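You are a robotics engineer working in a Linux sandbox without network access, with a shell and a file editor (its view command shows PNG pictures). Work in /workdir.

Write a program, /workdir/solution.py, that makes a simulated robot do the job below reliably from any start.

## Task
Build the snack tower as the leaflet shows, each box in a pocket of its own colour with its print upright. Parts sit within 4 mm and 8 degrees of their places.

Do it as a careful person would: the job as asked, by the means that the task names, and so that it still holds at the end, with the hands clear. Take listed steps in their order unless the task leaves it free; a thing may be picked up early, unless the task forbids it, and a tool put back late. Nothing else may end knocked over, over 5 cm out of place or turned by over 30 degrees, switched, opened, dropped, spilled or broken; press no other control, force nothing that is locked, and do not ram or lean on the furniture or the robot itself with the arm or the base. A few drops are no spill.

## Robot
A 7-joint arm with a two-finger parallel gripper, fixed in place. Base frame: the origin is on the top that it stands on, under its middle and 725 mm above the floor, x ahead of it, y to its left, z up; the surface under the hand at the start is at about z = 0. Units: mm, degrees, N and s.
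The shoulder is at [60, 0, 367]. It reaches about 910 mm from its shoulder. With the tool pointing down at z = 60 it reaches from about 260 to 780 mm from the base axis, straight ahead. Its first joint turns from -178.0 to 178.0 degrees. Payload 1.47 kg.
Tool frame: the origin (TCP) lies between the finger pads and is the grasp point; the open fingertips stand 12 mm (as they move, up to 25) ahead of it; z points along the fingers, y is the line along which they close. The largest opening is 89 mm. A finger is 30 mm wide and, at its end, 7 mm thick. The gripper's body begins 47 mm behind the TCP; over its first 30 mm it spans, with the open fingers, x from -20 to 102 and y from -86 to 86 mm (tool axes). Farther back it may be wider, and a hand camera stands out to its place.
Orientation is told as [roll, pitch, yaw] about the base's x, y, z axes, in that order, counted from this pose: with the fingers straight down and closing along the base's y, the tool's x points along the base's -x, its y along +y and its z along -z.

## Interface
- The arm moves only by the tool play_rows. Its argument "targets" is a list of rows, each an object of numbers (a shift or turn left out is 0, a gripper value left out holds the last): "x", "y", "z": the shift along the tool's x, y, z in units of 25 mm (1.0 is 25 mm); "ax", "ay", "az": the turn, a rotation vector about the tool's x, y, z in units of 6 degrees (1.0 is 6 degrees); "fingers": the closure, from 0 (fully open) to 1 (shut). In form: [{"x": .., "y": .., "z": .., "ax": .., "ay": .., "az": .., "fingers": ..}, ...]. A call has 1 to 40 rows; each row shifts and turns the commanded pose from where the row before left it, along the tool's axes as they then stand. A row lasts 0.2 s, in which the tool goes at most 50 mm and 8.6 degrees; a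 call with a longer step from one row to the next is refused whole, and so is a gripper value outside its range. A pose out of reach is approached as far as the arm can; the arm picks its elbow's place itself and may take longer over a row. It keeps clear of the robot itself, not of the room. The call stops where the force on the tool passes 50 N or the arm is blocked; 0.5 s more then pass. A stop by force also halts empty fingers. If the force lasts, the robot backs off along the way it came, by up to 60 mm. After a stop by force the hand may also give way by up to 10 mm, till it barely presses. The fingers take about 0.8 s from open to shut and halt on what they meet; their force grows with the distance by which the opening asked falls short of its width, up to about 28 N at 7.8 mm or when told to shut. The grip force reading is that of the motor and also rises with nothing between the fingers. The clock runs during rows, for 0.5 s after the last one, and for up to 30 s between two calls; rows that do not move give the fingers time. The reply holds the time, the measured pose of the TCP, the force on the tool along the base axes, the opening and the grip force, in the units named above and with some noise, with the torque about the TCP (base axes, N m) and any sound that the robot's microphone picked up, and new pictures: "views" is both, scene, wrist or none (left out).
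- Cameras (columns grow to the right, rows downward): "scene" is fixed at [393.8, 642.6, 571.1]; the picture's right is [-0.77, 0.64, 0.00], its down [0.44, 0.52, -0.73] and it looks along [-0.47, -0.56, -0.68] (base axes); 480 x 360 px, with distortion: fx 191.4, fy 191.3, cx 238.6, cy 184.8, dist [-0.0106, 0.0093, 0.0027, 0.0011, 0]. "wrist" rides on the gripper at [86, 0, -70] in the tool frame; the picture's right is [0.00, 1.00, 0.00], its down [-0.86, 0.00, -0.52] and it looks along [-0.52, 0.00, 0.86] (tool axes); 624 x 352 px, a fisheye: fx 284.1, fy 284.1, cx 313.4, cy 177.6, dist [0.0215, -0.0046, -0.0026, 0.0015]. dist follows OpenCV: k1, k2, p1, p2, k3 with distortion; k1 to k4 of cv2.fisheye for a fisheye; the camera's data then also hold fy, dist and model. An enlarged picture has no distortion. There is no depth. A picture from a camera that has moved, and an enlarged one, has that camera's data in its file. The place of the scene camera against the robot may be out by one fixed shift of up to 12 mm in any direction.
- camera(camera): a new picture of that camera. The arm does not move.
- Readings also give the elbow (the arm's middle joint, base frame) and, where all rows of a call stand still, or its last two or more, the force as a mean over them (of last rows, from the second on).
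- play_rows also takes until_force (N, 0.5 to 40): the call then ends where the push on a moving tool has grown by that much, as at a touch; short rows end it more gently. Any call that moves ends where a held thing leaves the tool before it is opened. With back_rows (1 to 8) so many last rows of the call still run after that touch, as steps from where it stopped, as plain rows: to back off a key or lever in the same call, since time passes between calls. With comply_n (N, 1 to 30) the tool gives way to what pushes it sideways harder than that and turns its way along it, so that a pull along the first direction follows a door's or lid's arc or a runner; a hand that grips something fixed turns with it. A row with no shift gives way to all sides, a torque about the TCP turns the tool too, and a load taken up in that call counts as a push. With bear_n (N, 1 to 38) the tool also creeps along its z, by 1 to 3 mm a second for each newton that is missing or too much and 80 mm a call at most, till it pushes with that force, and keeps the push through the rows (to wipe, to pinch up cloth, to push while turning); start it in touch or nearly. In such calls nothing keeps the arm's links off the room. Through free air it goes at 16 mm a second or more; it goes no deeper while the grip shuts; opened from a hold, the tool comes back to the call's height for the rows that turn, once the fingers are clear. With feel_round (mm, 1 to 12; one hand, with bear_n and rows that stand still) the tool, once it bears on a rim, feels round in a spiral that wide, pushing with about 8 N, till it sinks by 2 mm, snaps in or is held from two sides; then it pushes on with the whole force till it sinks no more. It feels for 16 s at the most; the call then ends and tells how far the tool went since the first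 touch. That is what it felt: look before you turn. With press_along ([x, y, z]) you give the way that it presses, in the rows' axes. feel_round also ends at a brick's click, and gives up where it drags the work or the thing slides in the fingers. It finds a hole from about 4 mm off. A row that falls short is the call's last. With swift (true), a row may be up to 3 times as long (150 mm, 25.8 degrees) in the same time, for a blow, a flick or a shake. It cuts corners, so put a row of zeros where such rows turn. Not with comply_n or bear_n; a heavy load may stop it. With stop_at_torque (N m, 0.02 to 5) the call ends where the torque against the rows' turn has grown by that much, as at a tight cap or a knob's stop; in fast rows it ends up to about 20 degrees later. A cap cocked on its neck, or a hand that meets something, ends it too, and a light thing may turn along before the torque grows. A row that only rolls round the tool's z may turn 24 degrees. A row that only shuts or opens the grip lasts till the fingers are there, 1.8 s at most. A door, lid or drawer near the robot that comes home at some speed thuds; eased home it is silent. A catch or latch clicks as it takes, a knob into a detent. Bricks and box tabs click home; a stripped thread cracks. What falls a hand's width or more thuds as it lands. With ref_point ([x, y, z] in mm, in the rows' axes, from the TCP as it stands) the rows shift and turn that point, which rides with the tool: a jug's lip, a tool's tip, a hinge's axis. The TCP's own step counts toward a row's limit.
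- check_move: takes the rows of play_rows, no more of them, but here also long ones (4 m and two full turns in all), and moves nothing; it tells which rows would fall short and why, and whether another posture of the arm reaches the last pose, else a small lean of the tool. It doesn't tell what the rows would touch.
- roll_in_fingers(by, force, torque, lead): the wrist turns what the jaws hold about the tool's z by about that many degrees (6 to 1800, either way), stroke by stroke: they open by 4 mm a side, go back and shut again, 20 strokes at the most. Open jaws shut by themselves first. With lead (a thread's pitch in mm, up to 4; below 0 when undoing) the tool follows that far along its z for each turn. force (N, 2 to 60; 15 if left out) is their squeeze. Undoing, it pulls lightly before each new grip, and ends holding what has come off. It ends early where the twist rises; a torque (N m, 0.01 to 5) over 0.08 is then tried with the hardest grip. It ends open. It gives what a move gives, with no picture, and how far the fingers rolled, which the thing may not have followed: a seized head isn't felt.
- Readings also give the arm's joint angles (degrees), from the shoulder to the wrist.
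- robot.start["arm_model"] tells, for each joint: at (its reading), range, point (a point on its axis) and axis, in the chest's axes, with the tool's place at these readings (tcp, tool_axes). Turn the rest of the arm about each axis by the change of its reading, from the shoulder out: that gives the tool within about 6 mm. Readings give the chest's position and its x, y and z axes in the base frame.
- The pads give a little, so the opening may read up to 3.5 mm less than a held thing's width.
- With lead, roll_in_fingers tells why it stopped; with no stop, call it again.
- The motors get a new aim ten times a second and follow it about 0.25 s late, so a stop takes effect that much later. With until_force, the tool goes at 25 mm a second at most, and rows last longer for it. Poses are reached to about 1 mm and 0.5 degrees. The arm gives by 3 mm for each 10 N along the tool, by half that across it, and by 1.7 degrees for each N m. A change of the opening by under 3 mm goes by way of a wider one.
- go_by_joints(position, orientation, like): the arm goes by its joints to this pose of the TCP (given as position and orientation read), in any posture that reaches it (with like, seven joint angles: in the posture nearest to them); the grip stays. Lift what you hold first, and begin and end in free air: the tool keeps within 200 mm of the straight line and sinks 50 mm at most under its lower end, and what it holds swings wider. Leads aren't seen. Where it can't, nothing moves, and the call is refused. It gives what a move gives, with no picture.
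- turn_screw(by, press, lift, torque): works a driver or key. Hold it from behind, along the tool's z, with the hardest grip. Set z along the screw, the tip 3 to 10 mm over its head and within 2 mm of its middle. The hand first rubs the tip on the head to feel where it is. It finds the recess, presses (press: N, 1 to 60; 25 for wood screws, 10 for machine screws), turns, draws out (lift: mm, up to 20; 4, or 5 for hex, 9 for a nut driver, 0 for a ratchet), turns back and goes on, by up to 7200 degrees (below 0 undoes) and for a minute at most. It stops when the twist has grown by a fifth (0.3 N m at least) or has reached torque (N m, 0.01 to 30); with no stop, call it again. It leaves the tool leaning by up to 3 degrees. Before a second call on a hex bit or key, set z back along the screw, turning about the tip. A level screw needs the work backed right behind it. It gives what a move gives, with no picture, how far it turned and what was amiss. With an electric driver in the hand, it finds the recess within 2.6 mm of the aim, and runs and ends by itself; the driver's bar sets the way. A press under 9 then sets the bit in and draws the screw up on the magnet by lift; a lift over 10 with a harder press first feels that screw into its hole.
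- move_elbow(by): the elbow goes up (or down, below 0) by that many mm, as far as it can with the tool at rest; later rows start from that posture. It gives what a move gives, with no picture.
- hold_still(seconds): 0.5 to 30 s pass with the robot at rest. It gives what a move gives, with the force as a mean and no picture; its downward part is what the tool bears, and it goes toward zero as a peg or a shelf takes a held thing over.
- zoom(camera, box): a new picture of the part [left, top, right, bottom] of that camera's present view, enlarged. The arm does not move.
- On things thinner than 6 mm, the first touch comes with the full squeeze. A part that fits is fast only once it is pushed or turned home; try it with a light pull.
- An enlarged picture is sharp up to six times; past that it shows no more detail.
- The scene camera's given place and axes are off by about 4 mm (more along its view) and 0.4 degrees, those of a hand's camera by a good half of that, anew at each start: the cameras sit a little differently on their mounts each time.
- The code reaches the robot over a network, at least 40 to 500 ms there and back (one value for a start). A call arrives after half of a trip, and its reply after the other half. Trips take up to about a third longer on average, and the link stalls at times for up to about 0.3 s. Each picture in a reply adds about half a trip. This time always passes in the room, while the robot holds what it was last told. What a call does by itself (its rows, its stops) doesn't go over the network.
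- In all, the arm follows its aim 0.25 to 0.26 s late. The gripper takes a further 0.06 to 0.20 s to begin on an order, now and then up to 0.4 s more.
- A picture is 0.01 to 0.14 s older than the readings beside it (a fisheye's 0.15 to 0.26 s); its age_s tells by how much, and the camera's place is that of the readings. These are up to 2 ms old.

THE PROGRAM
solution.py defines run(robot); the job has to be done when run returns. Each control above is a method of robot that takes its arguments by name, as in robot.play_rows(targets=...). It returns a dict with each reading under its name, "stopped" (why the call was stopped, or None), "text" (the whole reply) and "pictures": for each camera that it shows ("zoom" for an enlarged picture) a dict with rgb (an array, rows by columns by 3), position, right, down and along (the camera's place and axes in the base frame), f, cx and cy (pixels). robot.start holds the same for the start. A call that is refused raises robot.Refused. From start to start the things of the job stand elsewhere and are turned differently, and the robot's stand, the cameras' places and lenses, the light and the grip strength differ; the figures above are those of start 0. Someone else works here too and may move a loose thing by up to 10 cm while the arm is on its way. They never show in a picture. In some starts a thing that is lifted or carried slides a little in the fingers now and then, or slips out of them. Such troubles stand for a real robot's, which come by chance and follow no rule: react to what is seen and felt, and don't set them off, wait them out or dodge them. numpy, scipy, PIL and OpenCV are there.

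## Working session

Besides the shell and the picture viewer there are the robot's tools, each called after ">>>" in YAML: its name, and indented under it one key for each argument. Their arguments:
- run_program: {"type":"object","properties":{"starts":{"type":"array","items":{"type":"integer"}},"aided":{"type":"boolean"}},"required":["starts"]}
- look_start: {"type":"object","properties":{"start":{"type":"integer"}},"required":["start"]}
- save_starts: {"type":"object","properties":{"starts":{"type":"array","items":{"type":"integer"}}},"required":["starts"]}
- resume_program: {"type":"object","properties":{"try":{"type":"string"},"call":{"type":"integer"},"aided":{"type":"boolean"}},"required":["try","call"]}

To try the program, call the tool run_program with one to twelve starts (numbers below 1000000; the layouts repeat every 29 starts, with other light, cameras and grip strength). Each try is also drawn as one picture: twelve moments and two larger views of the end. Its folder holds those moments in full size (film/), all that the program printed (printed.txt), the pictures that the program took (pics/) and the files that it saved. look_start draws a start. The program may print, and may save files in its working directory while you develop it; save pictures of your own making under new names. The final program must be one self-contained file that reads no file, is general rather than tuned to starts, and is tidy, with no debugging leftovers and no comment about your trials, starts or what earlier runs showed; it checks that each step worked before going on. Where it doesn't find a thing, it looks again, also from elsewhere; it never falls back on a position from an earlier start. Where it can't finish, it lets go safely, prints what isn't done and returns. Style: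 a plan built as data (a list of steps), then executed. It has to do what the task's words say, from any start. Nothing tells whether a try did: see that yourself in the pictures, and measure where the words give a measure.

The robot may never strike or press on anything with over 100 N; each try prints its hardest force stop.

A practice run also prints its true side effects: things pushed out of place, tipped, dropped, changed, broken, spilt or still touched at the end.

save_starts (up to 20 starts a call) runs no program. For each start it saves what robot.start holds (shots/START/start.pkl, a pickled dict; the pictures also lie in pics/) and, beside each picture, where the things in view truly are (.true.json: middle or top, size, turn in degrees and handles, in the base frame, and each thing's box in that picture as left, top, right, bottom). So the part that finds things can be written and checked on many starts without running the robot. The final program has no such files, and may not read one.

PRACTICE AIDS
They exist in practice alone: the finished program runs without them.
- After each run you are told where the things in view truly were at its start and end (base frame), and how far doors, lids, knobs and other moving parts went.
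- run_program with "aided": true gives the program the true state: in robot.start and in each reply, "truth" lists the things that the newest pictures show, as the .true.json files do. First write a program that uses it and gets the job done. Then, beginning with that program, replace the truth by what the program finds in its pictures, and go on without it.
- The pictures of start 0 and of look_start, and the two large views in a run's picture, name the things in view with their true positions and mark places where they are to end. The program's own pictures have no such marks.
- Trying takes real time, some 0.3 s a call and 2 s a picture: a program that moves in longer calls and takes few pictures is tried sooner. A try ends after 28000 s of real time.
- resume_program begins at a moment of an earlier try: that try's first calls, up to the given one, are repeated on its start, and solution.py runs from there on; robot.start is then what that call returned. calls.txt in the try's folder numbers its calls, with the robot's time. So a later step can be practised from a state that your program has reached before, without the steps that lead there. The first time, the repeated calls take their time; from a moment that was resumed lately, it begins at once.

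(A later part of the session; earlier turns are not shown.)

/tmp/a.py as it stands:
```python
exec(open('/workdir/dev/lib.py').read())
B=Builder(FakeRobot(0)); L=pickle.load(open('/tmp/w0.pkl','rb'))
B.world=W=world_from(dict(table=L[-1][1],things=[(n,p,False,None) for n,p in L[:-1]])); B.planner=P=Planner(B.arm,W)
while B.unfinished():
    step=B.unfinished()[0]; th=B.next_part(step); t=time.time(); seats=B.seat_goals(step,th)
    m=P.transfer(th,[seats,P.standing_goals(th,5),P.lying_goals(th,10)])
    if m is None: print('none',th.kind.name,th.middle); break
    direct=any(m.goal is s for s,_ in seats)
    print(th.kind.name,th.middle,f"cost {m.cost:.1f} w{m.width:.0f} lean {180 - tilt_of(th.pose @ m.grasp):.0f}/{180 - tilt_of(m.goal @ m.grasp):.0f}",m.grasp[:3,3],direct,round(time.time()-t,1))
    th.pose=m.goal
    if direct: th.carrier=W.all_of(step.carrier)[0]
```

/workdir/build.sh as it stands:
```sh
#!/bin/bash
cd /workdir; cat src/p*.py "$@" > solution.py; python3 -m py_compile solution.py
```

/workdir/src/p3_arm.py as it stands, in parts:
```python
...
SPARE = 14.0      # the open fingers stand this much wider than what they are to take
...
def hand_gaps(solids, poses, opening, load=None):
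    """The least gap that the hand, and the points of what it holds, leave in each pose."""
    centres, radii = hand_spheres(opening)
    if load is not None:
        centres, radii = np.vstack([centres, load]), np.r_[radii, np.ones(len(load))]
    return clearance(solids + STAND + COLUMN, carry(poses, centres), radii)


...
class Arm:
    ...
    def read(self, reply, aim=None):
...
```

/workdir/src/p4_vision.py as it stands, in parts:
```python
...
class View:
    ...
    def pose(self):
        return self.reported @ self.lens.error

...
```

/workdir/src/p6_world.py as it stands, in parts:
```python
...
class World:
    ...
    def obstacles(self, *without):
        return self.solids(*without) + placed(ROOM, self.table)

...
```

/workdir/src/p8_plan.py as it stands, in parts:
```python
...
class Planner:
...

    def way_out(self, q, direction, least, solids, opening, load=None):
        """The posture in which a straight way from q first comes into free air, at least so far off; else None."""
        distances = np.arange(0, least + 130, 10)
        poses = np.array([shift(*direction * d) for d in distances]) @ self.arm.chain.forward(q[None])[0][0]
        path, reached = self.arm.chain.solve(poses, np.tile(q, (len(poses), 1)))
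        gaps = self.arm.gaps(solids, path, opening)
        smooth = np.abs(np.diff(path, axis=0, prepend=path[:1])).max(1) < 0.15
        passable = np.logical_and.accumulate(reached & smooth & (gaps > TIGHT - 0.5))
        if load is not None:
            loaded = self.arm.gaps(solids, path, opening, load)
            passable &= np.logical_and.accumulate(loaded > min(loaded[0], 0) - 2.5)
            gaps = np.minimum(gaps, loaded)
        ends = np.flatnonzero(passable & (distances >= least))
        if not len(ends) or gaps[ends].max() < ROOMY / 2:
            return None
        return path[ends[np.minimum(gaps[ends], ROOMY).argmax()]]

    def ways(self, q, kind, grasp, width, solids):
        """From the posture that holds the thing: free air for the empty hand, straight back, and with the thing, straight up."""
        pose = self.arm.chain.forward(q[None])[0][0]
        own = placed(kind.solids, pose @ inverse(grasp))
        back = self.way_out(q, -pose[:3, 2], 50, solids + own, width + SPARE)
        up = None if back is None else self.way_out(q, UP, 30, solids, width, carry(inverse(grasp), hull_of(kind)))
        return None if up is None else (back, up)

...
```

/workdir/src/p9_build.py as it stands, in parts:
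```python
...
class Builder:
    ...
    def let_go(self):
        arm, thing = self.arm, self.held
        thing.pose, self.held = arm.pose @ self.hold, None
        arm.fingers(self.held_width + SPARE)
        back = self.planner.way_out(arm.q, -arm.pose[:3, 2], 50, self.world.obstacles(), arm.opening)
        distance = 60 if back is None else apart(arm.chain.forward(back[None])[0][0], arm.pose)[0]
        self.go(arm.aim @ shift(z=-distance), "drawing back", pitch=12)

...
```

```bash
cd /workdir; cat src/p5*.py src/p6*.py
```

```text
# ---------------------------------------------------------------- finding things in pictures


class Grid:
    """Square cells over a level rectangle; arrays over it are indexed by x, then y."""

    def __init__(self, frame, half, cell):
        self.cell = cell
        self.shape = tuple(2 * int(h / cell) + 1 for h in half)
        self.frame = frame @ shift(*(-cell * (n // 2) for n in self.shape))

    def points(self, indices, z=0.0):
        indices = np.atleast_2d(indices)
        return carry(self.frame, np.c_[indices * self.cell, np.full(len(indices), z)])

    def indices(self, points):
        return carry(inverse(self.frame), points)[..., :2] / self.cell

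    def warp(self, view, image, z=0.0):
        """The image laid on the level at height z; zero where the view doesn't reach."""
        local = inverse(view.pose) @ self.frame @ shift(z=z)
        plane = np.c_[local[:3, 1] * self.cell, local[:3, 0] * self.cell, local[:3, 3]]
        lens = np.array([[view.f, 0, view.centre[0]], [0, view.f, view.centre[1]], [0, 0, 1]])
        laid = cv2.warpPerspective(image, lens @ plane, self.shape[::-1], flags=cv2.INTER_LINEAR | cv2.WARP_INVERSE_MAP)
        rows, columns = np.ogrid[:self.shape[0], :self.shape[1]]
        laid[plane[2, 0] * columns + plane[2, 1] * rows + plane[2, 2] < 20] = 0
        return laid


def backdrop(view, solids, coarse=4):
    """Per pixel, how far the view's rays go before they meet the hand, the robot or a solid, and its colour."""
    solids = solids + view.hand + [solid._replace(colour=HAND) for solid in STAND + COLUMN]
    columns, rows = (np.arange(n // coarse) * coarse + (coarse - 1) / 2 for n in view.size)
    reach, index = cast(solids, view.eye, view.rays(lattice(rows, columns)[:, ::-1]))
    colours = np.array([solid.colour for solid in solids] + [HAND], np.uint8)[index]
    return (cv2.resize(image.reshape(len(rows), -1), tuple(view.size), interpolation=cv2.INTER_NEAREST)
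            for image in (np.minimum(reach, 1e5).astype(np.float32), colours))


def grown(mask, pixels):
    return cv2.dilate(mask.astype(np.uint8), np.ones((2 * pixels + 1,) * 2)) > 0


def find_table(views):
    """The table's frame: the dark rectangle in the views, with its x away from the robot."""
    grid = Grid(shift(300), (1300, 1300), 10)
    total, count = np.zeros((2,) + grid.shape, np.float32)
    for view in views:
        free = (~grown(next(backdrop(view, [])) < 1e4, 5)).astype(np.float32)
        total += grid.warp(view, free * np.log(view.rgb[..., :2].mean(-1) + 5))
        count += grid.warp(view, free)
    seen, shade = count > 0.5, total / np.maximum(count, 0.5)
    limit = cv2.threshold((40 * shade[seen]).astype(np.uint8), 0, 1, cv2.THRESH_OTSU)[0] / 40
    darkness = (np.clip((limit - shade) / 0.2, -1, 1) * seen).astype(np.float32)
    middle, best = (grid.shape[0] // 2,) * 2, (-np.inf, None)
    for yaw in np.arange(0, 180, 1.0):
        turned = cv2.warpAffine(darkness, cv2.getRotationMatrix2D(middle, -yaw, 1), grid.shape)
        score = ndimage.uniform_filter(turned, (2 * TABLE_HALF / grid.cell).astype(int) | 1, mode="constant")
        index = np.unravel_index(score.argmax(), score.shape)
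        if score[index] > best[0]:
            best = score[index], shift(300) @ turn("z", yaw) @ shift(*(np.array(index) - middle) * grid.cell)
    frame = best[1]
    return frame if frame[:3, 0] @ frame[:3, 3] > 0 else frame @ turn("z", 180)


def paleness(view, plain, size):
    """How much each pixel looks whiter than the plain ground round it, for a thing of this size in pixels."""
    rgb = view.rgb
    shade = 40 * np.log(rgb.min(-1) + 6)
    usual = np.median(shade[plain]) if plain.any() else 255
    ground = np.where(plain, shade, usual)[::8, ::8].clip(0, 255).astype(np.uint8)
    ground = cv2.resize(cv2.medianBlur(ground, int(np.clip(size / 3, 5, 151)) | 1), tuple(view.size))
    grey = (rgb.min(-1) + 6) / (rgb.max(-1) + 6)
    return np.clip((shade - ground - 10) / 8 + 0.5, 0, 1) * np.clip((grey - 0.68) / 0.1 + 0.5, 0, 1)


def white_balance(views, table):
    """The gains that give the table its true tint."""
    top = [block(DARK, *1.8 * TABLE_HALF, -30, 0, table)]
    pixels = np.vstack([view.raw[list(backdrop(view, top))[1] == DARK][::20] for view in views]) + 1.0
    return (TABLE_TINT / np.median(pixels / pixels[:, 1:2], 0)).astype(np.float32)


def votes_for(view, kind, colour, behind):
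    """Per pixel, above zero where this colour shows and the known things don't account for it, below where it doesn't show."""
    plain = ~grown((behind != DARK) & (behind != TAN), 3)
    size = 2 * kind.half.max() * view.f / max(view.eye[2], 150)
    if colour == WHITE:
        return np.minimum(1.6 * paleness(view, plain, size) - 0.6, plain).astype(np.float32)
    votes = 1.6 * likeness(view.rgb, colour) - 0.6
    if kind in BOXES:
        votes = np.maximum(votes, 0.6 * paleness(view, plain, size) - 0.6)
    return np.minimum(votes, ~grown((behind == colour) | (behind == HAND) | (behind == WHITE), 3)).astype(np.float32)


class Search:
    """Looks for one kind of thing by the colours in some views, among solids that are known."""

    def __init__(self, kind, views, known):
        self.kind, self.views, self.known = kind, views, known
        telling = [solid for solid in kind.solids if solid.colour == kind.colour or solid.colour not in (TAN, WHITE, HAND)]
        self.palette = sorted({solid.colour for solid in telling})
        self.size = kind.half.max()
        skins = [skin_of(solid, max(7, self.size / 6)) for solid in telling]
        self.points, self.faces = (np.vstack(part).astype(np.float32) for part in zip(*skins))
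        self.colours = np.concatenate([np.full(len(points), self.palette.index(solid.colour))
                                       for solid, (points, _) in zip(telling, skins)])
        self.least_area = 0.1 * norm(self.faces).sum()
        self.depths, self.votes = [], []
        for view in views:
            depth, behind = backdrop(view, known)
            self.depths.append(cv2.erode(depth, np.ones((5, 5))))
            self.votes.append(np.array([votes_for(view, kind, colour, behind) for colour in self.palette]))

    def score(self, poses):
        """For each pose, the area (mm2) that the views agree with less what they don't, and the two added up."""
        agreed, seen = np.zeros((2, len(poses)))
        for view, depth, votes in zip(self.views, self.depths, self.votes):
            pixel, ahead = view.project(poses[0, :3, 3])
            if ahead < 0 or not view.shows(pixel, -3 * self.size * view.f / ahead):
                continue
            local = (inverse(view.pose) @ poses).astype(np.float32)
            points = carry(local, self.points)
            far = norm(points)
            area = np.maximum(-(points * (self.faces @ local[:, :3, :3].transpose(0, 2, 1))).sum(-1), 0) / far
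            pixels = view.centre + 0.5 + view.f * points[..., :2] / np.maximum(points[..., 2:], 1)
            columns, rows = np.moveaxis(np.clip(pixels, 0, view.size - 1).astype(int), -1, 0)
            area *= view.shows(pixels, 0) & (far < depth[rows, columns] + 10)
            area *= votes[self.colours, rows, columns]
            agreed += area.sum(1)
            seen += np.abs(area).sum(1)
        return agreed, seen

    def volume(self, grid, heights):
        """The views' mean vote for each colour, height and cell; votes against count for little."""
        total, count = np.zeros((len(self.palette), len(heights)) + grid.shape, np.float32), np.zeros((len(heights),) + grid.shape)
        flat = grid.points(lattice(*map(np.arange, grid.shape)))[:, :2].reshape(grid.shape + (2,))
        for view, depth, votes in zip(self.views, self.depths, self.votes):
            aside = norm(flat - view.eye[:2])
            for level, z in enumerate(heights):
                open_to_view = grid.warp(view, depth, z) > np.hypot(aside, view.eye[2] - z) - 14
                count[level] += open_to_view
                for colour, image in enumerate(votes):
                    laid = grid.warp(view, image, z) * open_to_view
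                    total[colour, level] += np.maximum(laid, 0.25 * laid)
        return (total / (count + 0.7)).astype(np.float32)

    def guesses(self, frame, half, heights, count):
        """For each of the most likely places within the rectangle, the best pose there for each way of resting."""
        grid = Grid(frame, half, max(4, self.size / 16))
        pitch = 2 * grid.cell
        levels = np.arange(0, min(2 * self.kind.half[2], 110) + max(heights) + pitch, pitch) + pitch / 2
        volume, span = self.volume(grid, levels), int(1.5 * self.size / grid.cell) + 2
        maps, poses = [], []
        for height, rest in product(heights, self.kind.rests):
            period = 360 / self.kind.fold if rest is self.kind.rests[0] else 360
            yaws = np.arange(-30, 31, 10) if self.kind is LEAFLET else np.arange(0, period, 10)
            turned = [shift(z=height) @ turn("z", yaw) @ resting(self.kind, rest) for yaw in yaws]
            scores = np.zeros((len(turned),) + grid.shape, np.float32)
            for pose, score in zip(turned, scores):
                points = carry(pose, self.points)
                cells = np.round(points[:, :2] / grid.cell).astype(int) + span
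                kernel = np.zeros((len(self.palette), len(levels) + 1, 2 * span + 1, 2 * span + 1), np.float32)
                np.add.at(kernel, (self.colours, np.minimum(points[:, 2] // pitch, len(levels)).astype(int), *cells.T), norm(self.faces))
                for index in np.argwhere(kernel[:, :-1].any((2, 3))):
                    score += cv2.filter2D(volume[tuple(index)], -1, kernel[tuple(index)], borderType=cv2.BORDER_CONSTANT)
            maps.append(scores.max(0))
            poses.append((np.array(turned), scores.argmax(0)))
        maps, cells = np.array(maps), lattice(*map(np.arange, grid.shape)).reshape(grid.shape + (2,))
        for _ in range(count):
            peak = np.unravel_index(maps.max(0).argmax(), grid.shape)
            near = norm(cells - peak) * grid.cell < 0.7 * self.size
            found = []
            for score, (turned, best) in zip(maps, poses):
                cell = np.unravel_index(np.where(near, score, -np.inf).argmax(), grid.shape)
                found.append(grid.frame @ shift(*np.array(cell) * grid.cell) @ turned[best[cell]])
            yield found
            maps[:, near] = -np.inf

    def climb(self, pose, spreads):
        """A pose near this one that scores best; spreads are along (mm) and about (degrees) the room's axes."""
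        random, centre = np.random.default_rng(0), shift(z=self.kind.half[2])
        middle = pose @ centre
        spreads = np.r_[spreads[:3], np.radians(spreads[3:])]
        for shrink in 0.75 ** np.arange(7):
            moves = random.normal(0, shrink, (80, 6)) * spreads
            poses = np.tile(middle, (len(moves), 1, 1))
            poses[:, :3, :3] = Rotation.from_rotvec(moves[:, 3:]).as_matrix() @ middle[:3, :3]
            poses[:, :3, 3] += moves[:, :3]
            move = moves[np.argsort(-self.score(poses @ inverse(centre))[0])[:8]].mean(0)
            middle = twist(move[3:], middle[:3, 3] + move[:3]) @ shift(*-middle[:3, 3]) @ middle
        return middle @ inverse(centre)

    def judge(self, pose, prior):
        """Fits the edges from this pose on and tells how well the result suits the views."""
        thing = Thing(self.kind, pose)
        share, _ = fit(thing, self.views, self.known, prior, reach=max(5, self.size / 14))
        agreed, seen = self.score(thing.pose[None])
        return Sighting(thing, share, agreed[0], agreed[0] / (seen[0] + 1))

    def convinces(self, sighting):
        return sighting.share > 0.35 and sighting.purity > 0.2 and sighting.area > self.least_area


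# share: of the edges that match; area and purity: what the colours say, in all and per area seen.
Sighting = namedtuple("Sighting", "thing share area purity")


def resting(kind, rest):
    """The thing's pose when it lies in this way on z = 0, with its middle over the origin."""
    pose = rest @ shift(z=-kind.half[2])
    return shift(z=-lowest(placed(kind.solids, pose))) @ pose


# ---------------------------------------------------------------- what is where

FIXTURES = (LEAFLET, WAFER_BOARD, MINT_BOARD)
STOCK = {LEAFLET: 1, BASE: 1, TIER: 1, WAFER_BOARD: 1, MINT_BOARD: 1,
         RED_BOX: 4, BLUE_BOX: 4, GREEN_BOX: 4, FLOWER: 1, POST: 1}


def busyness(thing, views):
    """How much more the views vary at a board's fittings than they do all over it."""
    fittings = [carry(thing.pose, skin_of(solid, 8)[0]) for solid in thing.kind.solids[1:]]
    groups = [carry(thing.pose, skin_of(thing.kind.solids[0], 12)[0])] + fittings
    samples = [[] for _ in groups]
    for view in views:
        shade = ndimage.gaussian_gradient_magnitude(np.log(view.rgb[..., 0] + 6), 1)
        plain = ~grown(likeness(view.rgb, TAN) < 0.3, 2)
        for points, found in zip(groups, samples):
            pixels, depth = view.project(points)
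            columns, rows = pixels[view.shows(pixels) & (depth > 0)].astype(int).T
            found += list(shade[rows, columns][plain[rows, columns]])
    usual = np.percentile(samples[0] or [1], 30)
    return sum(min(np.median(found) / usual, 8) - 4 for found in samples[1:] if len(found) > 20)


class World:
    """The table and the things that are known to be on it."""

    def __init__(self, table):
        self.table, self.things = table, []

    def all_of(self, kind):
        return [thing for thing in self.things if thing.kind is kind]

    def missing(self):
        return [kind for kind, count in STOCK.items() if len(self.all_of(kind)) < count]

    def solids(self, *without):
        return [solid for thing in self.things if thing not in without for solid in thing.solids]

    def scenery(self, *without):
        """What a picture shows besides these things."""
        return self.solids(*without) + [block(DARK, *2 * TABLE_HALF - 16, -30, 0, self.table)]

    def obstacles(self, *without):
        return self.solids(*without) + placed(ROOM, self.table)

    def ground(self, point):
        """The height of the table, or of a board on it, under a point."""
        boards = self.all_of(WAFER_BOARD) + self.all_of(MINT_BOARD)
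        on_board = any(distance_to(board.solids[0], np.r_[point[:2], BOARD_TOP / 2]) < 0 for board in boards)
        return BOARD_TOP * on_board

    def laid_down(self, thing):
        """The nearest pose in which the thing would lie still on the ground."""
        ups = [turn("z", yaw)[:3, :3] @ rest[2, :3] for rest in thing.kind.rests for yaw in np.arange(0, 360, 360 / thing.kind.fold)]
        up = thing.pose[2, :3]
        if thing.kind in BOXES:
            ups.append(-UP)
        if thing.kind is POST:
            ups.append(unit(up * (1, 1, 0)))
        axis = thing.pose[:3, :3] @ max(ups, key=lambda candidate: candidate @ up)
        level = twist(unit(np.cross(axis, UP)) * np.arccos(min(axis[2], 1)))
        pose = shift(*thing.middle) @ level @ shift(*-thing.middle) @ thing.pose
        ground = 0 if thing.kind in FIXTURES else self.ground(thing.middle)
        return shift(z=ground - lowest(placed(thing.kind.solids, pose))) @ pose

    def best_sighting(self, search, lying, leaning):
        """Of the poses that these lead to, lying still or leaning, the one that suits the views best."""
        sightings = [search.judge(self.laid_down(Thing(search.kind, pose)), RESTING) for pose in lying]
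        if search.kind not in FIXTURES + (BASE,):
            starts = leaning + [max(sightings, key=lambda sighting: sighting.share).thing.pose]
            for pose in starts:
                sightings.append(search.judge(pose, FREE))
                sightings[-1].thing.leans = True
        most = max(1, *(sighting.area for sighting in sightings))
        return max(sightings, key=lambda s: s.share + s.area / most - 0.08 * s.thing.leans)

    def discover(self, kind, views, frame=None, half=TABLE_HALF, heights=(4,)):
        """Looks for one more thing of this kind within a rectangle, and notes it if it is there."""
        search = Search(kind, views, self.scenery())
        step = max(5, search.size / 12)
        flat, free = np.array([step, step, 0, 0, 0, 10]), np.array([step, step, step, 10, 10, 10])
        for guesses in search.guesses(self.table if frame is None else frame, half, heights, 3):
            lying = np.array([search.climb(self.laid_down(Thing(kind, pose)), flat) for pose in guesses[:len(kind.rests)]])
            leaning = np.array([search.climb(pose, free) for pose in guesses])
            leaning = search.climb(leaning[search.score(leaning)[0].argmax()], free / 2)
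            sighting = self.best_sighting(search, lying[np.argsort(-search.score(lying)[0])[:3]], [leaning])
            self.last = sighting
            if search.convinces(sighting):
                thing = sighting.thing
                if kind in (WAFER_BOARD, MINT_BOARD):
                    ways = [Thing(board, thing.pose @ turn("z", yaw)) for board in (WAFER_BOARD, MINT_BOARD)
                            if not self.all_of(board) for yaw in (0, 90, 180, 270)]
                    thing = max(ways, key=lambda way: busyness(way, views))
                    fit(thing, views, self.scenery(), reach=8)
                thing.views = list(views)
                self.things.append(thing)
                return thing
        return None

    def discover_all(self, views, **where):
        for kind in STOCK:
            while kind in self.missing() and self.discover(kind, views, **where):
                pass

    def riders(self, thing):
        """The thing and all that sits in it."""
        return [thing] + [rider for other in self.things if other.carrier is thing for rider in self.riders(other)]

    def move(self, thing, pose):
        change = pose @ inverse(thing.pose)
        for rider in self.riders(thing):
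            rider.pose = change @ rider.pose

    def forget(self, thing):
        for rider in self.riders(thing):
            self.things.remove(rider)

    def track(self, thing, view, prior=None):
        """Brings the thing's pose up to date if the view shows it near its place; None if it shows too little of it."""
        if prior is None:
            prior = trust(1.5, 1.5) if thing.leans or thing.carrier else trust((4, 4, 0.05), (0.05, 0.05, 5))
        trial = Thing(thing.kind, thing.pose)
        share, count = fit(trial, [view], self.scenery(thing), prior, reach=5)
        if count < 25:
            return None
        if share > 0.45:
            self.move(thing, trial.pose)
        return share > 0.45

    def is_gone(self, thing, view):
        """Whether the view plainly shows that the thing isn't where it was."""
        pixel, depth = view.project(thing.middle)
        if depth < 0 or not view.shows(pixel, 20):
            return False
        search = Search(thing.kind, [view], self.scenery(thing))
        agreed, seen = search.score(thing.pose[None])
        return agreed[0] < -0.5 * seen[0] and seen[0] > search.least_area / 2

    def study(self, thing, view):
        """Works out from a close view and the earlier ones just how a loose thing lies; tells whether it is there."""
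        kind, views = thing.kind, thing.views + [view]
        if self.is_gone(thing, view):
            return False
        poses = [thing.pose]
        if kind in (POST, FLOWER):
            poses = [thing.pose @ turn("z", 360 / kind.fold * share) for share in (0, 0.25, 0.5, 0.75)]
        if kind is POST and tilt_of(thing.pose) > 20:
            poses += [end_for_end(kind, pose) for pose in poses]
        found = self.best_sighting(Search(kind, views, self.scenery(thing)), poses, poses * thing.leans).thing
        thing.pose, thing.leans, thing.views = found.pose, found.leans, views
        return bool(self.track(thing, view))

    def print_side(self, thing):
        """Above zero if the brand, a pale band on both faces, is at the box's top end; near zero if that isn't seen."""
        half, total, weight = thing.kind.half, 0.0, 1.0
        for view, side in product(thing.views, (-1, 1)):
            band = lattice(np.linspace(-0.75, 0.75, 14), [side], np.linspace(0.62, 0.8, 5)) * half
            points = carry(thing.pose, np.vstack([band, band * (1, 1, -1)]) + (0, 0, half[2]))
            pixels, depth = view.project(points)
            square_on = side * thing.pose[:3, 1] @ unit(view.eye - thing.middle)
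            reach = cast(self.solids(thing) + view.hand + STAND, view.eye, unit(points - view.eye))[0]
            seen = (view.shows(pixels) & (depth > 0) & (reach > norm(points - view.eye))).reshape(2, -1).all(0)
            if square_on > 0.2 and seen.sum() > 20:
                rgb = view.colours(pixels.reshape(2, -1, 2))[:, seen] + 3
                paler = (rgb.min(-1) / rgb.max(-1)).mean(1) @ (1, -1)
                worth = square_on * seen.mean() * (view.f / depth.mean()) ** 2
                total, weight = total + worth * paler, weight + worth
        return total / weight
```

```bash
cd /workdir; cat dev/lib.py dev/log.py dev/v.py
```

```text
import glob,json,os,sys,pickle,time
for _f in sorted(glob.glob('/workdir/src/p*.py')): exec(compile(open(_f).read(),_f,'exec'))
KINDS={k.name:k for k in (RED_BOX,BLUE_BOX,GREEN_BOX,BASE,POST,TIER,FLOWER)}
def loadpic(f):
    f=os.path.splitext(f)[0]; j=json.load(open(f+'.json')); j['rgb']=cv2.imread(f+'.png')[...,::-1].copy(); return j
def loadview(f,lens,opening=OPEN):
    v=View(loadpic(f),lens); v.hand=placed(finger_solids(opening)+PALM[:1],v.reported@inverse(MOUNT)); v.name=f; return v
def truth(s):
    T={}
    for c in ('scene','wrist'):
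        for t in json.load(open(f'/workdir/shots/{s%29}/pics/000_{c}.true.json'))['things']: T[(t['name'],tuple(t['centre']))]=t
    return list(T.values())
def true_thing(t):
    k=KINDS[t['name']]; c=t['centre']
    return Thing(k,shift(c[0],c[1],c[2]-k.half[2])@turn('z',t['yaw']))
def draw(v,things,others=(),scale=1,gain=1.3,im=None,all_edges=False):
    if im is None: im=cv2.resize(np.clip(v.raw[...,::-1]*gain,0,255).astype(np.uint8),None,fx=scale,fy=scale,interpolation=cv2.INTER_CUBIC)
    for th in things:
        oth=[s for o in things if o is not th for s in o.solids]+list(others)
        pitch=float(max(1,4*norm(th.middle-v.eye)/v.f/scale))
        P=np.vstack([edges_of(s,v.eye,pitch)[0] for s in th.solids]) if all_edges else carry(th.pose,contour_of(th,v,oth,pitch).points)
        uv,d=v.project(P)
        for u in ((uv[(d>5)&v.shows(uv,0)]+.5)*scale-.5): im[int(round(u[1])),int(round(u[0]))]=(0,255,255)
    return im
def sheet(ims,cols,path='/tmp/m.png',size=None):
    if size: ims=[cv2.resize(i,(size,int(size*i.shape[0]/i.shape[1])),interpolation=cv2.INTER_AREA) for i in ims]
    h=max(i.shape[0] for i in ims); w=max(i.shape[1] for i in ims); M=np.zeros((-(-len(ims)//cols)*h,cols*w,3),np.uint8)
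    for k,i in enumerate(ims): M[k//cols*h:k//cols*h+i.shape[0],k%cols*w:k%cols*w+i.shape[1]]=i
    cv2.imwrite(path,M)
np.set_printoptions(precision=2,suppress=True,linewidth=170)
def load_data(path):
    D=pickle.load(open(path,'rb')); lens=Lens(); out={'table':D['table'],'lens':lens}
    for k in D:
        if not isinstance(D[k],list): continue
        out[k]=[]
        for p in D[k]:
            p=dict(p); p['rgb']=cv2.imdecode(p['rgb'],1); v=View(p,lens)
            v.hand=placed(finger_solids(p.get('width',OPEN))+PALM[:1],v.reported@inverse(MOUNT)); v.truth=p.get('truth'); v.tool=p.get('tool'); out[k].append(v)
    return out
def show(v,gain=1.3,scale=1): return draw(v,[],gain=gain,scale=scale)
def compare(things,T,verbose=False):
    """errors of found things against truth list"""
    out=[]
    for t in T:
        if t['name'] not in KINDS: continue
        c=np.array(t['centre']); same=[th for th in things if th.kind.name==t['name']]
        if not same: out.append(f"MISSING {t['name']} {c}"); continue
        th=min(same,key=lambda th:norm(th.middle-c)); d=norm(th.middle-c); tl=float(tilt_of(th.pose)); tl=min(tl,180-tl) if th.kind in BOXES else tl
        per=360/th.kind.fold; dy=(yaw_of(th.pose)-t['yaw']+per/2)%per-per/2 if t['tilt']<10 else 0
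        if verbose or d>4 or abs(tl-t['tilt'])>4 or abs(dy)>6: out.append(f"{t['name']} {c} d={th.middle-c} tilt {tl:.0f}/{t['tilt']} dyaw {dy:.1f}")
    return out
KINDS.update({k.name:k for k in FIXTURES}); ALLKINDS=dict(KINDS)
for k in FIXTURES: del KINDS[k.name]
def world_from(st):
    W=World(st['table']); W.things=[Thing(ALLKINDS[n],p) for n,p,*_ in st['things']]
    for th,(n,p,l,c) in zip(W.things,st['things']): th.leans=l; th.carrier=None if c is None else W.things[c]
    return W
def load_p(run,n,lens=None):
    p=pickle.load(open(f'{run}/p{n:03d}.pkl','rb')); p['rgb']=cv2.imdecode(p['rgb'],1); st=p['state']
    if lens is None:
        lens=Lens()
        if st: lens.gains,lens.error=st['gains'],st['error']
    v=View(p,lens); v.hand=placed(finger_solids(p['width'])+PALM[:1],v.reported@inverse(MOUNT)); v.state=st; v.truth=p['truth']; v.tool=p['tool']; return v
class FakeRobot:
    def __init__(s,n): s.start=pickle.load(open(f'/workdir/shots/{n%29}/start.pkl','rb'))


# ======== development logging only
import pickle, traceback, os
_L = open('log.txt', 'w'); _S = dict(n=0, truth=None, pending=None, B=None, t0=time.time())
def _log(*a):
    B = _S['B']; print(f"[{B.arm.reply['clock']:.0f}s v{_S['n']}]", *a, file=_L, flush=True)
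def _r(x, n=1): return np.round(np.asarray(x, float), n).tolist()
def _err(th):
    T = [t for t in (_S['truth'] or []) if t['name'] == th.kind.name]
    if not T: return ''
    t = min(T, key=lambda t: norm(np.array(t['centre']) - th.middle)); per = 360 / th.kind.fold
    return f" ERR{_r(th.middle - t['centre'])} tilt{float(tilt_of(th.pose)):.1f}/{t['tilt']} yaw{(yaw_of(th.pose) - t['yaw'] + per / 2) % per - per / 2:.1f}"
def _desc(th): return f"{th.kind.name[:6]}{_r(th.middle, 0)}t{float(tilt_of(th.pose)):.0f}{'L' if th.leans else ''}"
def _flush():
    if _S['pending'] is None: return
    n, v = _S['pending']; _S['pending'] = None; W = _S['B'].world
    im = np.clip(v.raw[..., ::-1] * 1.3, 0, 255).astype(np.uint8).copy()
    if W:
        for th in W.things:
            px, d = v.project(th.middle)
            if d < 0 or not v.shows(px, -200) or th.kind in FIXTURES: continue
            P = carry(th.pose, contour_of(th, v, W.solids(th), float(max(1, 4 * d / v.f))).points); uv, d = v.project(P)
            for u in uv[(d > 5) & v.shows(uv, 0)]: im[int(round(u[1])), int(round(u[0]))] = (0, 255, 255)
    cv2.putText(im, str(n), (4, 20), 0, .7, (0, 255, 255), 2); cv2.imwrite(f'v{n:03d}.jpg', im, [1, 88])
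class _Robot:
    def __init__(s, r): s.r = r; s.start = r.start; s.Refused = r.Refused
    def __getattr__(s, name):
        def call(**k):
            _flush(); out = getattr(s.r, name)(**k)
            if name == 'zoom': _S['truth'] = out.get('truth')
            elif out.get('stopped') and _S['B']: _log('  STOP', name, out['stopped'][:110], _r(out['force']), _r(out['position']))
            return out
        return call
def _wrap(cls, name, after, before=None):
    f = getattr(cls, name)
    def g(self, *a, **k):
        t = time.process_time(); pre = before(self, *a) if before else None
        out = f(self, *a, **k); _S['dt'] = time.process_time() - t; _S['pre'] = pre; after(self, out, *a); return out
    setattr(cls, name, g)
def _state():
    B = _S['B']; W = B.world
    return dict(table=W.table, things=[(t.kind.name, t.pose, t.leans, W.things.index(t.carrier) if t.carrier in W.things else None) for t in W.things], gains=B.eyes.lens.gains, error=B.eyes.lens.error, q=B.arm.q, width=B.arm.width, hold=B.hold, held=W.things.index(B.held) if B.held in W.things else None) if W else {}
_views = []
def _shot(self, v, *a):
    _S['n'] += 1; _S['pending'] = (_S['n'], v)
    p = v.reported
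    pickle.dump(dict(rgb=cv2.imencode('.jpg', v.raw, [1, 97, cv2.IMWRITE_JPEG_SAMPLING_FACTOR, cv2.IMWRITE_JPEG_SAMPLING_FACTOR_444])[1], position=p[:3, 3], right=p[:3, 0], down=p[:3, 1], along=p[:3, 2], f=v.f, cx=v.centre[0], cy=v.centre[1], truth=_S['truth'], tool=self.arm.pose, width=self.arm.width, state=_state()), open(f"p{_S['n']:03d}.pkl", 'wb'))
_wrap(Eyes, 'shoot', _shot)
_fit = fit
def fit(*a, **k):
    _S['fit'] = _fit(*a, **k); return _S['fit']
_wrap(World, 'discover', lambda s, o, kind, *a: _log('discover', kind.name, _desc(s.last.thing) if o else 'FAIL ' + _desc(s.last.thing), _r(s.last[1:], 2), f"{_S['dt']:.1f}s"))
_wrap(World, 'track', lambda s, o, th, *a: _log('  track', _desc(th), o, _r(_S['fit'], 2), 'moved', _r(apart(_S['pre'], th.pose)), _err(th)), lambda s, th, *a: th.pose.copy())
_wrap(World, 'print_side', lambda s, o, *a: _log('  print', _r(o, 3)))
_wrap(World, 'forget', lambda s, o, th: _log('forget', _desc(th)))
_wrap(Builder, 'calibrate', lambda s, o, *a: _log('lens', _r(s.eyes.lens.error[:3, 3], 2), _r(np.degrees(rotvec_of(s.eyes.lens.error)), 2), _r(s.eyes.lens.gains, 2), _r(_S['fit'], 2), 'table', _r(s.world.table[:2, 3]), _r(yaw_of(s.world.table))))
def _mv(s, m, th, *a):
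    if m is None: return _log('PLAN none', _desc(th), f"{_S['dt']:.1f}s")
    _log('PLAN', _desc(th), f"cost {m.cost:.1f} w{m.width:.0f} lean {180 - tilt_of(th.pose @ m.grasp):.0f}/{180 - tilt_of(m.goal @ m.grasp):.0f} to {_r(m.goal[:3, 3], 0)} t{float(tilt_of(m.goal)):.0f} {_S['dt']:.1f}s")
_wrap(Planner, 'transfer', _mv)
def _mh(s, o, v):
    d = s.hold @ shift(z=s.held.kind.half[2]); p = _S['pre'] @ shift(z=s.held.kind.half[2])
    _log('  hold', _r(_S['fit'], 2), 'd', _r(d[:3, 3] - p[:3, 3]), _r(np.degrees(rotvec_of(d @ inverse(p)))), 'w', s.arm.width, _err(s.held))
_wrap(Builder, 'measure_hold', _mh, lambda s, v: s.hold.copy())
_wrap(Builder, 'lower', lambda s, o, tool, *a: _log('  lower short', _r(o), 'off', _r(s.arm.pose[:2, 3] - tool[:2, 3]), 'F', _r(s.arm.reply['force'])))
_rec = Builder.recover
def _recover(s, trouble): _log('TROUBLE', trouble); return _rec(s, trouble)
Builder.recover = _recover
_init = Builder.__init__
def _binit(s, robot): _init(s, robot); _S['B'] = s
Builder.__init__ = _binit
_run = run
def run(robot):
    try: _run(_Robot(robot))
    except Exception:
        _L.write(traceback.format_exc()); raise
    finally:
        _flush(); _log('END real', round(time.time() - _S['t0']), 'cpu', round(time.process_time())); pickle.dump(_state(), open('end.pkl', 'wb'))
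# usage: v.py run n n n ... -> /tmp/m.png
import sys,cv2,numpy as np,glob
run=sys.argv[1]; ns=[]
for a in sys.argv[2:]:
    if '/' in a or 'start' in a: run=a
    elif '-' in a: x,y=map(int,a.split('-')); ns+=[(run,n) for n in range(x,y+1)]
    else: ns.append((run,int(a)))
ims=[cv2.imread(glob.glob(f'/workdir/runs/*{r}')[-1]+f'/v{n:03d}.jpg') for r,n in ns]
cols=min(len(ims),3 if len(ims)<=6 else 4); s=520 if cols<=3 else 400
ims=[cv2.resize(i,(s,s),interpolation=cv2.INTER_AREA) for i in ims]
M=np.zeros((-(-len(ims)//cols)*s,cols*s,3),np.uint8)
for k,i in enumerate(ims): M[k//cols*s:k//cols*s+s,k%cols*s:k%cols*s+s]=i
cv2.imwrite('/tmp/m.png',M)
```

View /workdir/start0/pics/000_scene.png

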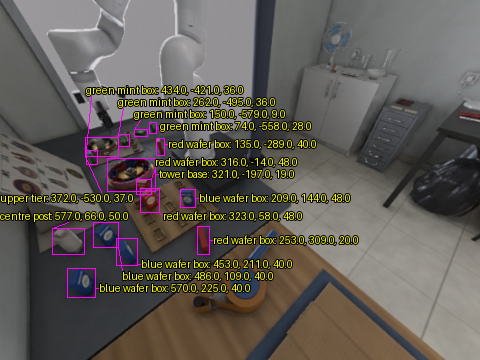

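```bash
cd /workdir; python3 - <<'E'
import re
p='src/p8_plan.py'; s=open(p).read()
s=s.replace('''    def way_out(self, q, direction, least, solids, opening, load=None):
        """The posture in which a straight way from q first comes into free air, at least so far off; else None."""
''','''    def way_out(self, q, direction, least, solids, opening, load=None, left=()):
        """The posture in which a straight way from q first comes into free air, at least so far off; else None.

        load: points of what the hand holds; left: the solids of what stands between its open fingers at first.
        """
''')
s=s.replace('''        if load is not None:
            loaded =''','''        if left:
            gaps = np.minimum(gaps, hand_gaps(left, poses, opening))
        if load is not None:
            loaded =''')
s=s.replace("back = self.way_out(q, -pose[:3, 2], 50, solids + own, width + SPARE)","back = self.way_out(q, -pose[:3, 2], 50, solids, width + SPARE, left=own)")
open(p,'w').write(s)
p='src/p9_build.py'; s=open(p).read()
s=s.replace("50, self.world.obstacles(), arm.opening)","50, self.world.obstacles(thing), arm.opening, left=thing.solids)")
open(p,'w').write(s)
E
OMP_NUM_THREADS=1 python3 /tmp/a.py
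```

```text
centre post [577.28  66.95  50.16] cost 0.4 w42 lean 15/15 [-1.26  2.19 75.44] True 0.2
red wafer box [ 135.21 -288.4    40.  ] cost 0.4 w18 lean 15/15 [-4.94  0.   76.45] True 0.2
red wafer box [315.09 -13.7   48.  ] cost 0.5 w18 lean 15/15 [-4.94  0.   76.45] True 0.2
red wafer box [321.56  59.68  48.  ] cost 0.5 w18 lean 15/15 [ 4.94 -0.   76.45] True 0.2
red wafer box [252.68 309.66  20.  ] cost 8.3 w18 lean 15/75 [-18.45   0.    44.94] False 0.1
red wafer box [317.37 325.    40.  ] cost 0.5 w18 lean 15/15 [-4.94  0.   76.45] True 0.2
blue wafer box [569.94 226.14  40.01] cost 0.1 w18 lean 0/0 [ 0.   0.  77.1] True 0.2
blue wafer box [208.45 143.22  48.  ] cost 1.9 w18 lean 30/30 [-6.55  0.   77.34] True 0.2
blue wafer box [453.44 211.43  40.  ] cost 0.3 w18 lean 0/0 [ 0.   0.  77.1] True 0.2
blue wafer box [485.54 109.28  40.01] cost 0.6 w18 lean 15/15 [ 3.39 -0.   78.65] True 0.2
upper tier [ 372.99 -530.31   36.4 ] cost 0.1 w40 lean 2/0 [ 0.    0.   54.99] True 0.3
green mint box [ 434.37 -420.7    36.  ] cost 0.5 w18 lean 0/0 [ 0.   0.  65.1] True 0.3
green mint box [ 262.29 -494.43   36.  ] cost 0.5 w18 lean 0/0 [ 0.   0.  65.1] True 0.2
green mint box [  74.32 -559.2    28.  ] cost 0.5 w18 lean 0/0 [ 0.   0.  65.1] True 0.2
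green mint box [ 150.35 -580.36    9.  ] cost 12.8 w36 lean 15/15 [ 0.   23.53 21.7 ] False 0.1
green mint box [  74.21 -507.5     9.  ] cost 4.9 w36 lean 45/45 [ 0.   21.47 55.47] True 0.1
flower topper [ 289.3  -710.81   35.  ] cost 0.5 w52 lean 15/15 [ 1.35  2.33 76.05] True 0.2
```

```bash
cd /workdir; ./build.sh dev/log.py
```

```text
(no output)
```

>>> run_program:
  starts: [0,12]
  aided: true

```text
start 0: the program ran to its end; ended at 1099 s after 734 calls; force stops 0; side effects: none; picture: runs/009_start0/film.png
truly, at the start (base frame, mm): tower base middle [321.0, -197.0, 19.0], turned -65.0 degrees; centre post middle [577.0, 66.0, 50.0], turned -50.0 degrees; red wafer box middle [253.0, 309.0, 20.0], turned 69.0 degrees; blue wafer box middle [486.0, 109.0, 40.0], turned 35.0 degrees; red wafer box middle [316.0, -14.0, 48.0], turned 134.0 degrees; blue wafer box middle [570.0, 225.0, 40.0], turned -110.0 degrees; red wafer box middle [135.0, -289.0, 40.0], turned 66.0 degrees; blue wafer box middle [453.0, 211.0, 40.0], turned -92.0 degrees; red wafer box middle [323.0, 58.0, 48.0], turned -162.0 degrees; blue wafer box middle [209.0, 144.0, 48.0], turned -45.0 degrees; green mint box middle [150.0, -579.0, 9.0], turned 39.0 degrees; green mint box middle [262.0, -495.0, 36.0], turned -15.0 degrees; green mint box middle [74.0, -558.0, 28.0], turned -125.0 degrees; green mint box middle [434.0, -421.0, 36.0], turned 88.0 degrees; upper tier middle [372.0, -530.0, 37.0], turned -97.0 degrees; flower topper middle [289.0, -710.0, 35.0], turned -88.0 degrees
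truly, at the end (base frame, mm): tower base middle [321.0, -195.0, 19.0], turned -65.0 degrees; centre post middle [321.0, -195.0, 62.0], turned -156.0 degrees; red wafer box middle [292.0, -133.0, 52.0], turned 24.0 degrees; blue wafer box middle [472.0, 148.0, 9.0], turned 29.0 degrees; red wafer box middle [383.0, -166.0, 52.0], turned 115.0 degrees; blue wafer box middle [385.0, -218.0, 52.0], turned 70.0 degrees; red wafer box middle [259.0, -224.0, 52.0], turned 115.0 degrees; blue wafer box middle [298.0, -260.0, 52.0], turned 159.0 degrees; red wafer box middle [350.0, -257.0, 52.0], turned -157.0 degrees; blue wafer box middle [74.0, -414.0, 40.0], turned -91.0 degrees; green mint box middle [150.0, -579.0, 9.0], turned 39.0 degrees; green mint box middle [262.0, -495.0, 36.0], turned -15.0 degrees; green mint box middle [74.0, -558.0, 28.0], turned -125.0 degrees; green mint box middle [434.0, -421.0, 36.0], turned 88.0 degrees; upper tier middle [372.0, -530.0, 37.0], turned -97.0 degrees; flower topper middle [289.0, -710.0, 35.0], turned -88.0 degrees
  the blue wafer box doesn't go in
  the held thing left the tool; the commanded pose is now the measured one
  the blue wafer box slipped out
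  it found no way there; nothing moved
  it found no way there; nothing moved
  the blue wafer box had to be let go
  it found no way there; nothing moved
  it found no way there; nothing moved
  the blue wafer box had to be let go
  it found no way there; nothing moved
  it found no way there; nothing moved
  the blue wafer box had to be let go
  it found no way there; nothing moved
  it found no way there; nothing moved
  the blue wafer box had to be let go
  it found no way there; nothing moved
  it found no way there; nothing moved
  the blue wafer box had to be let go
  it found no way there; nothing moved
  it found no way there; nothing moved
  the blue wafer box had to be let go
  it found no way there; nothing moved
  it found no way there; nothing moved
  the blue wafer box had to be let go
  it found no way there; nothing moved
  it found no way there; nothing moved
  the blue wafer box had to be let go
  it found no way there; nothing moved
  it found no way there; nothing moved
  the blue wafer box had to be let go
  it found no way there; nothing moved
  it found no way there; nothing moved
  the blue wafer box had to be let go
  it found no way there; nothing moved
  it found no way there; nothing moved
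  the blue wafer box had to be let go
  it found no way there; nothing moved
  it found no way there; nothing moved
  the blue wafer box had to be let go
  it found no way there; nothing moved
  it found no way there; nothing moved
  the blue wafer box had to be let go
  it found no way there; nothing moved
  it found no way there; nothing moved
  the blue wafer box had to be let go
done: centre post into the base
done: red boxes into the red pockets
NOT DONE: blue boxes into the blue pockets
NOT DONE: upper tier onto the post
NOT DONE: green boxes into the green pockets
NOT DONE: flower into the tier's hub

start 12: the program ran to its end; ended at 1356 s after 900 calls; force stops 0; side effects: none; picture: runs/009_start12/film.png
truly, at the start (base frame, mm): tower base middle [259.0, 182.0, 19.0], turned -90.0 degrees; centre post middle [393.0, 325.0, 50.0], turned -20.0 degrees; red wafer box middle [221.0, 623.0, 48.0], turned 8.0 degrees; blue wafer box middle [261.0, 325.0, 40.0], turned -131.0 degrees; red wafer box middle [490.0, 630.0, 9.0], turned -65.0 degrees; blue wafer box middle [352.0, 454.0, 48.0], turned -60.0 degrees; red wafer box middle [457.0, 399.0, 40.0], turned -112.0 degrees; blue wafer box middle [254.0, 539.0, 48.0], turned 77.0 degrees; red wafer box middle [485.0, 432.0, 9.0], turned -130.0 degrees; blue wafer box middle [155.0, 676.0, 40.0], turned -165.0 degrees; green mint box middle [423.0, 35.0, 28.0], turned 54.0 degrees; green mint box middle [271.0, -103.0, 36.0], turned 100.0 degrees; green mint box middle [145.0, -194.0, 9.0], turned 121.0 degrees; green mint box middle [143.0, -297.0, 9.0], turned -58.0 degrees; upper tier middle [440.0, -206.0, 37.0], turned 59.0 degrees; flower topper middle [325.0, 30.0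, 35.0], turned -60.0 degrees
truly, at the end (base frame, mm): tower base middle [259.0, 182.0, 19.0], turned -90.0 degrees; red wafer box middle [328.0, 183.0, 52.0], turned 90.0 degrees; blue wafer box middle [308.0, 230.0, 52.0], turned 135.0 degrees; red wafer box middle [259.0, 114.0, 52.0], turned 179.0 degrees; blue wafer box middle [212.0, 230.0, 52.0], turned 44.0 degrees; red wafer box middle [259.0, 250.0, 52.0], turned -179.0 degrees; blue wafer box middle [307.0, 133.0, 52.0], turned 46.0 degrees; green mint box middle [312.0, 181.0, 132.0], turned 89.0 degrees; green mint box middle [259.0, 132.0, 132.0], turned 179.0 degrees; green mint box middle [411.0, -171.0, 17.0], turned 159.0 degrees; green mint box middle [262.0, 234.0, 132.0], turned -1.0 degrees; upper tier middle [260.0, 182.0, 125.0], turned 89.0 degrees; flower topper middle [325.0, 30.0, 35.0], turned -60.0 degrees; snack tower leaflet middle [593.0, 180.0, 133.0], turned -90.0 degrees; tier board middle [309.0, -161.0, 16.0], turned -88.0 degrees
  the centre post isn't where it was
  the held thing left the tool; the commanded pose is now the measured one
  the red wafer box slipped out
  the red wafer box isn't where it was
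  the hand has no room, as the part lies in it
  the hand has no room, as the part lies in it
  the held thing left the tool; the commanded pose is now the measured one
  the blue wafer box slipped out
  the hand has no room, as the part lies in it
  the hand has no room, as the part lies in it
  the green mint box has shifted
  the held thing left the tool; the commanded pose is now the measured one
  the green mint box slipped out
  the green mint box isn't where it was
  the green mint box isn't where it was
  the green mint box isn't where it was
  the green mint box isn't where it was
  the green mint box isn't where it was
  the green mint box isn't where it was
  the green mint box isn't where it was
  the green mint box isn't where it was
  the green mint box isn't where it was
  the green mint box isn't where it was
  the green mint box isn't where it was
  the green mint box isn't where it was
done: centre post into the base
done: red boxes into the red pockets
done: blue boxes into the blue pockets
done: upper tier onto the post
NOT DONE: green boxes into the green pockets
NOT DONE: flower into the tier's hub
```

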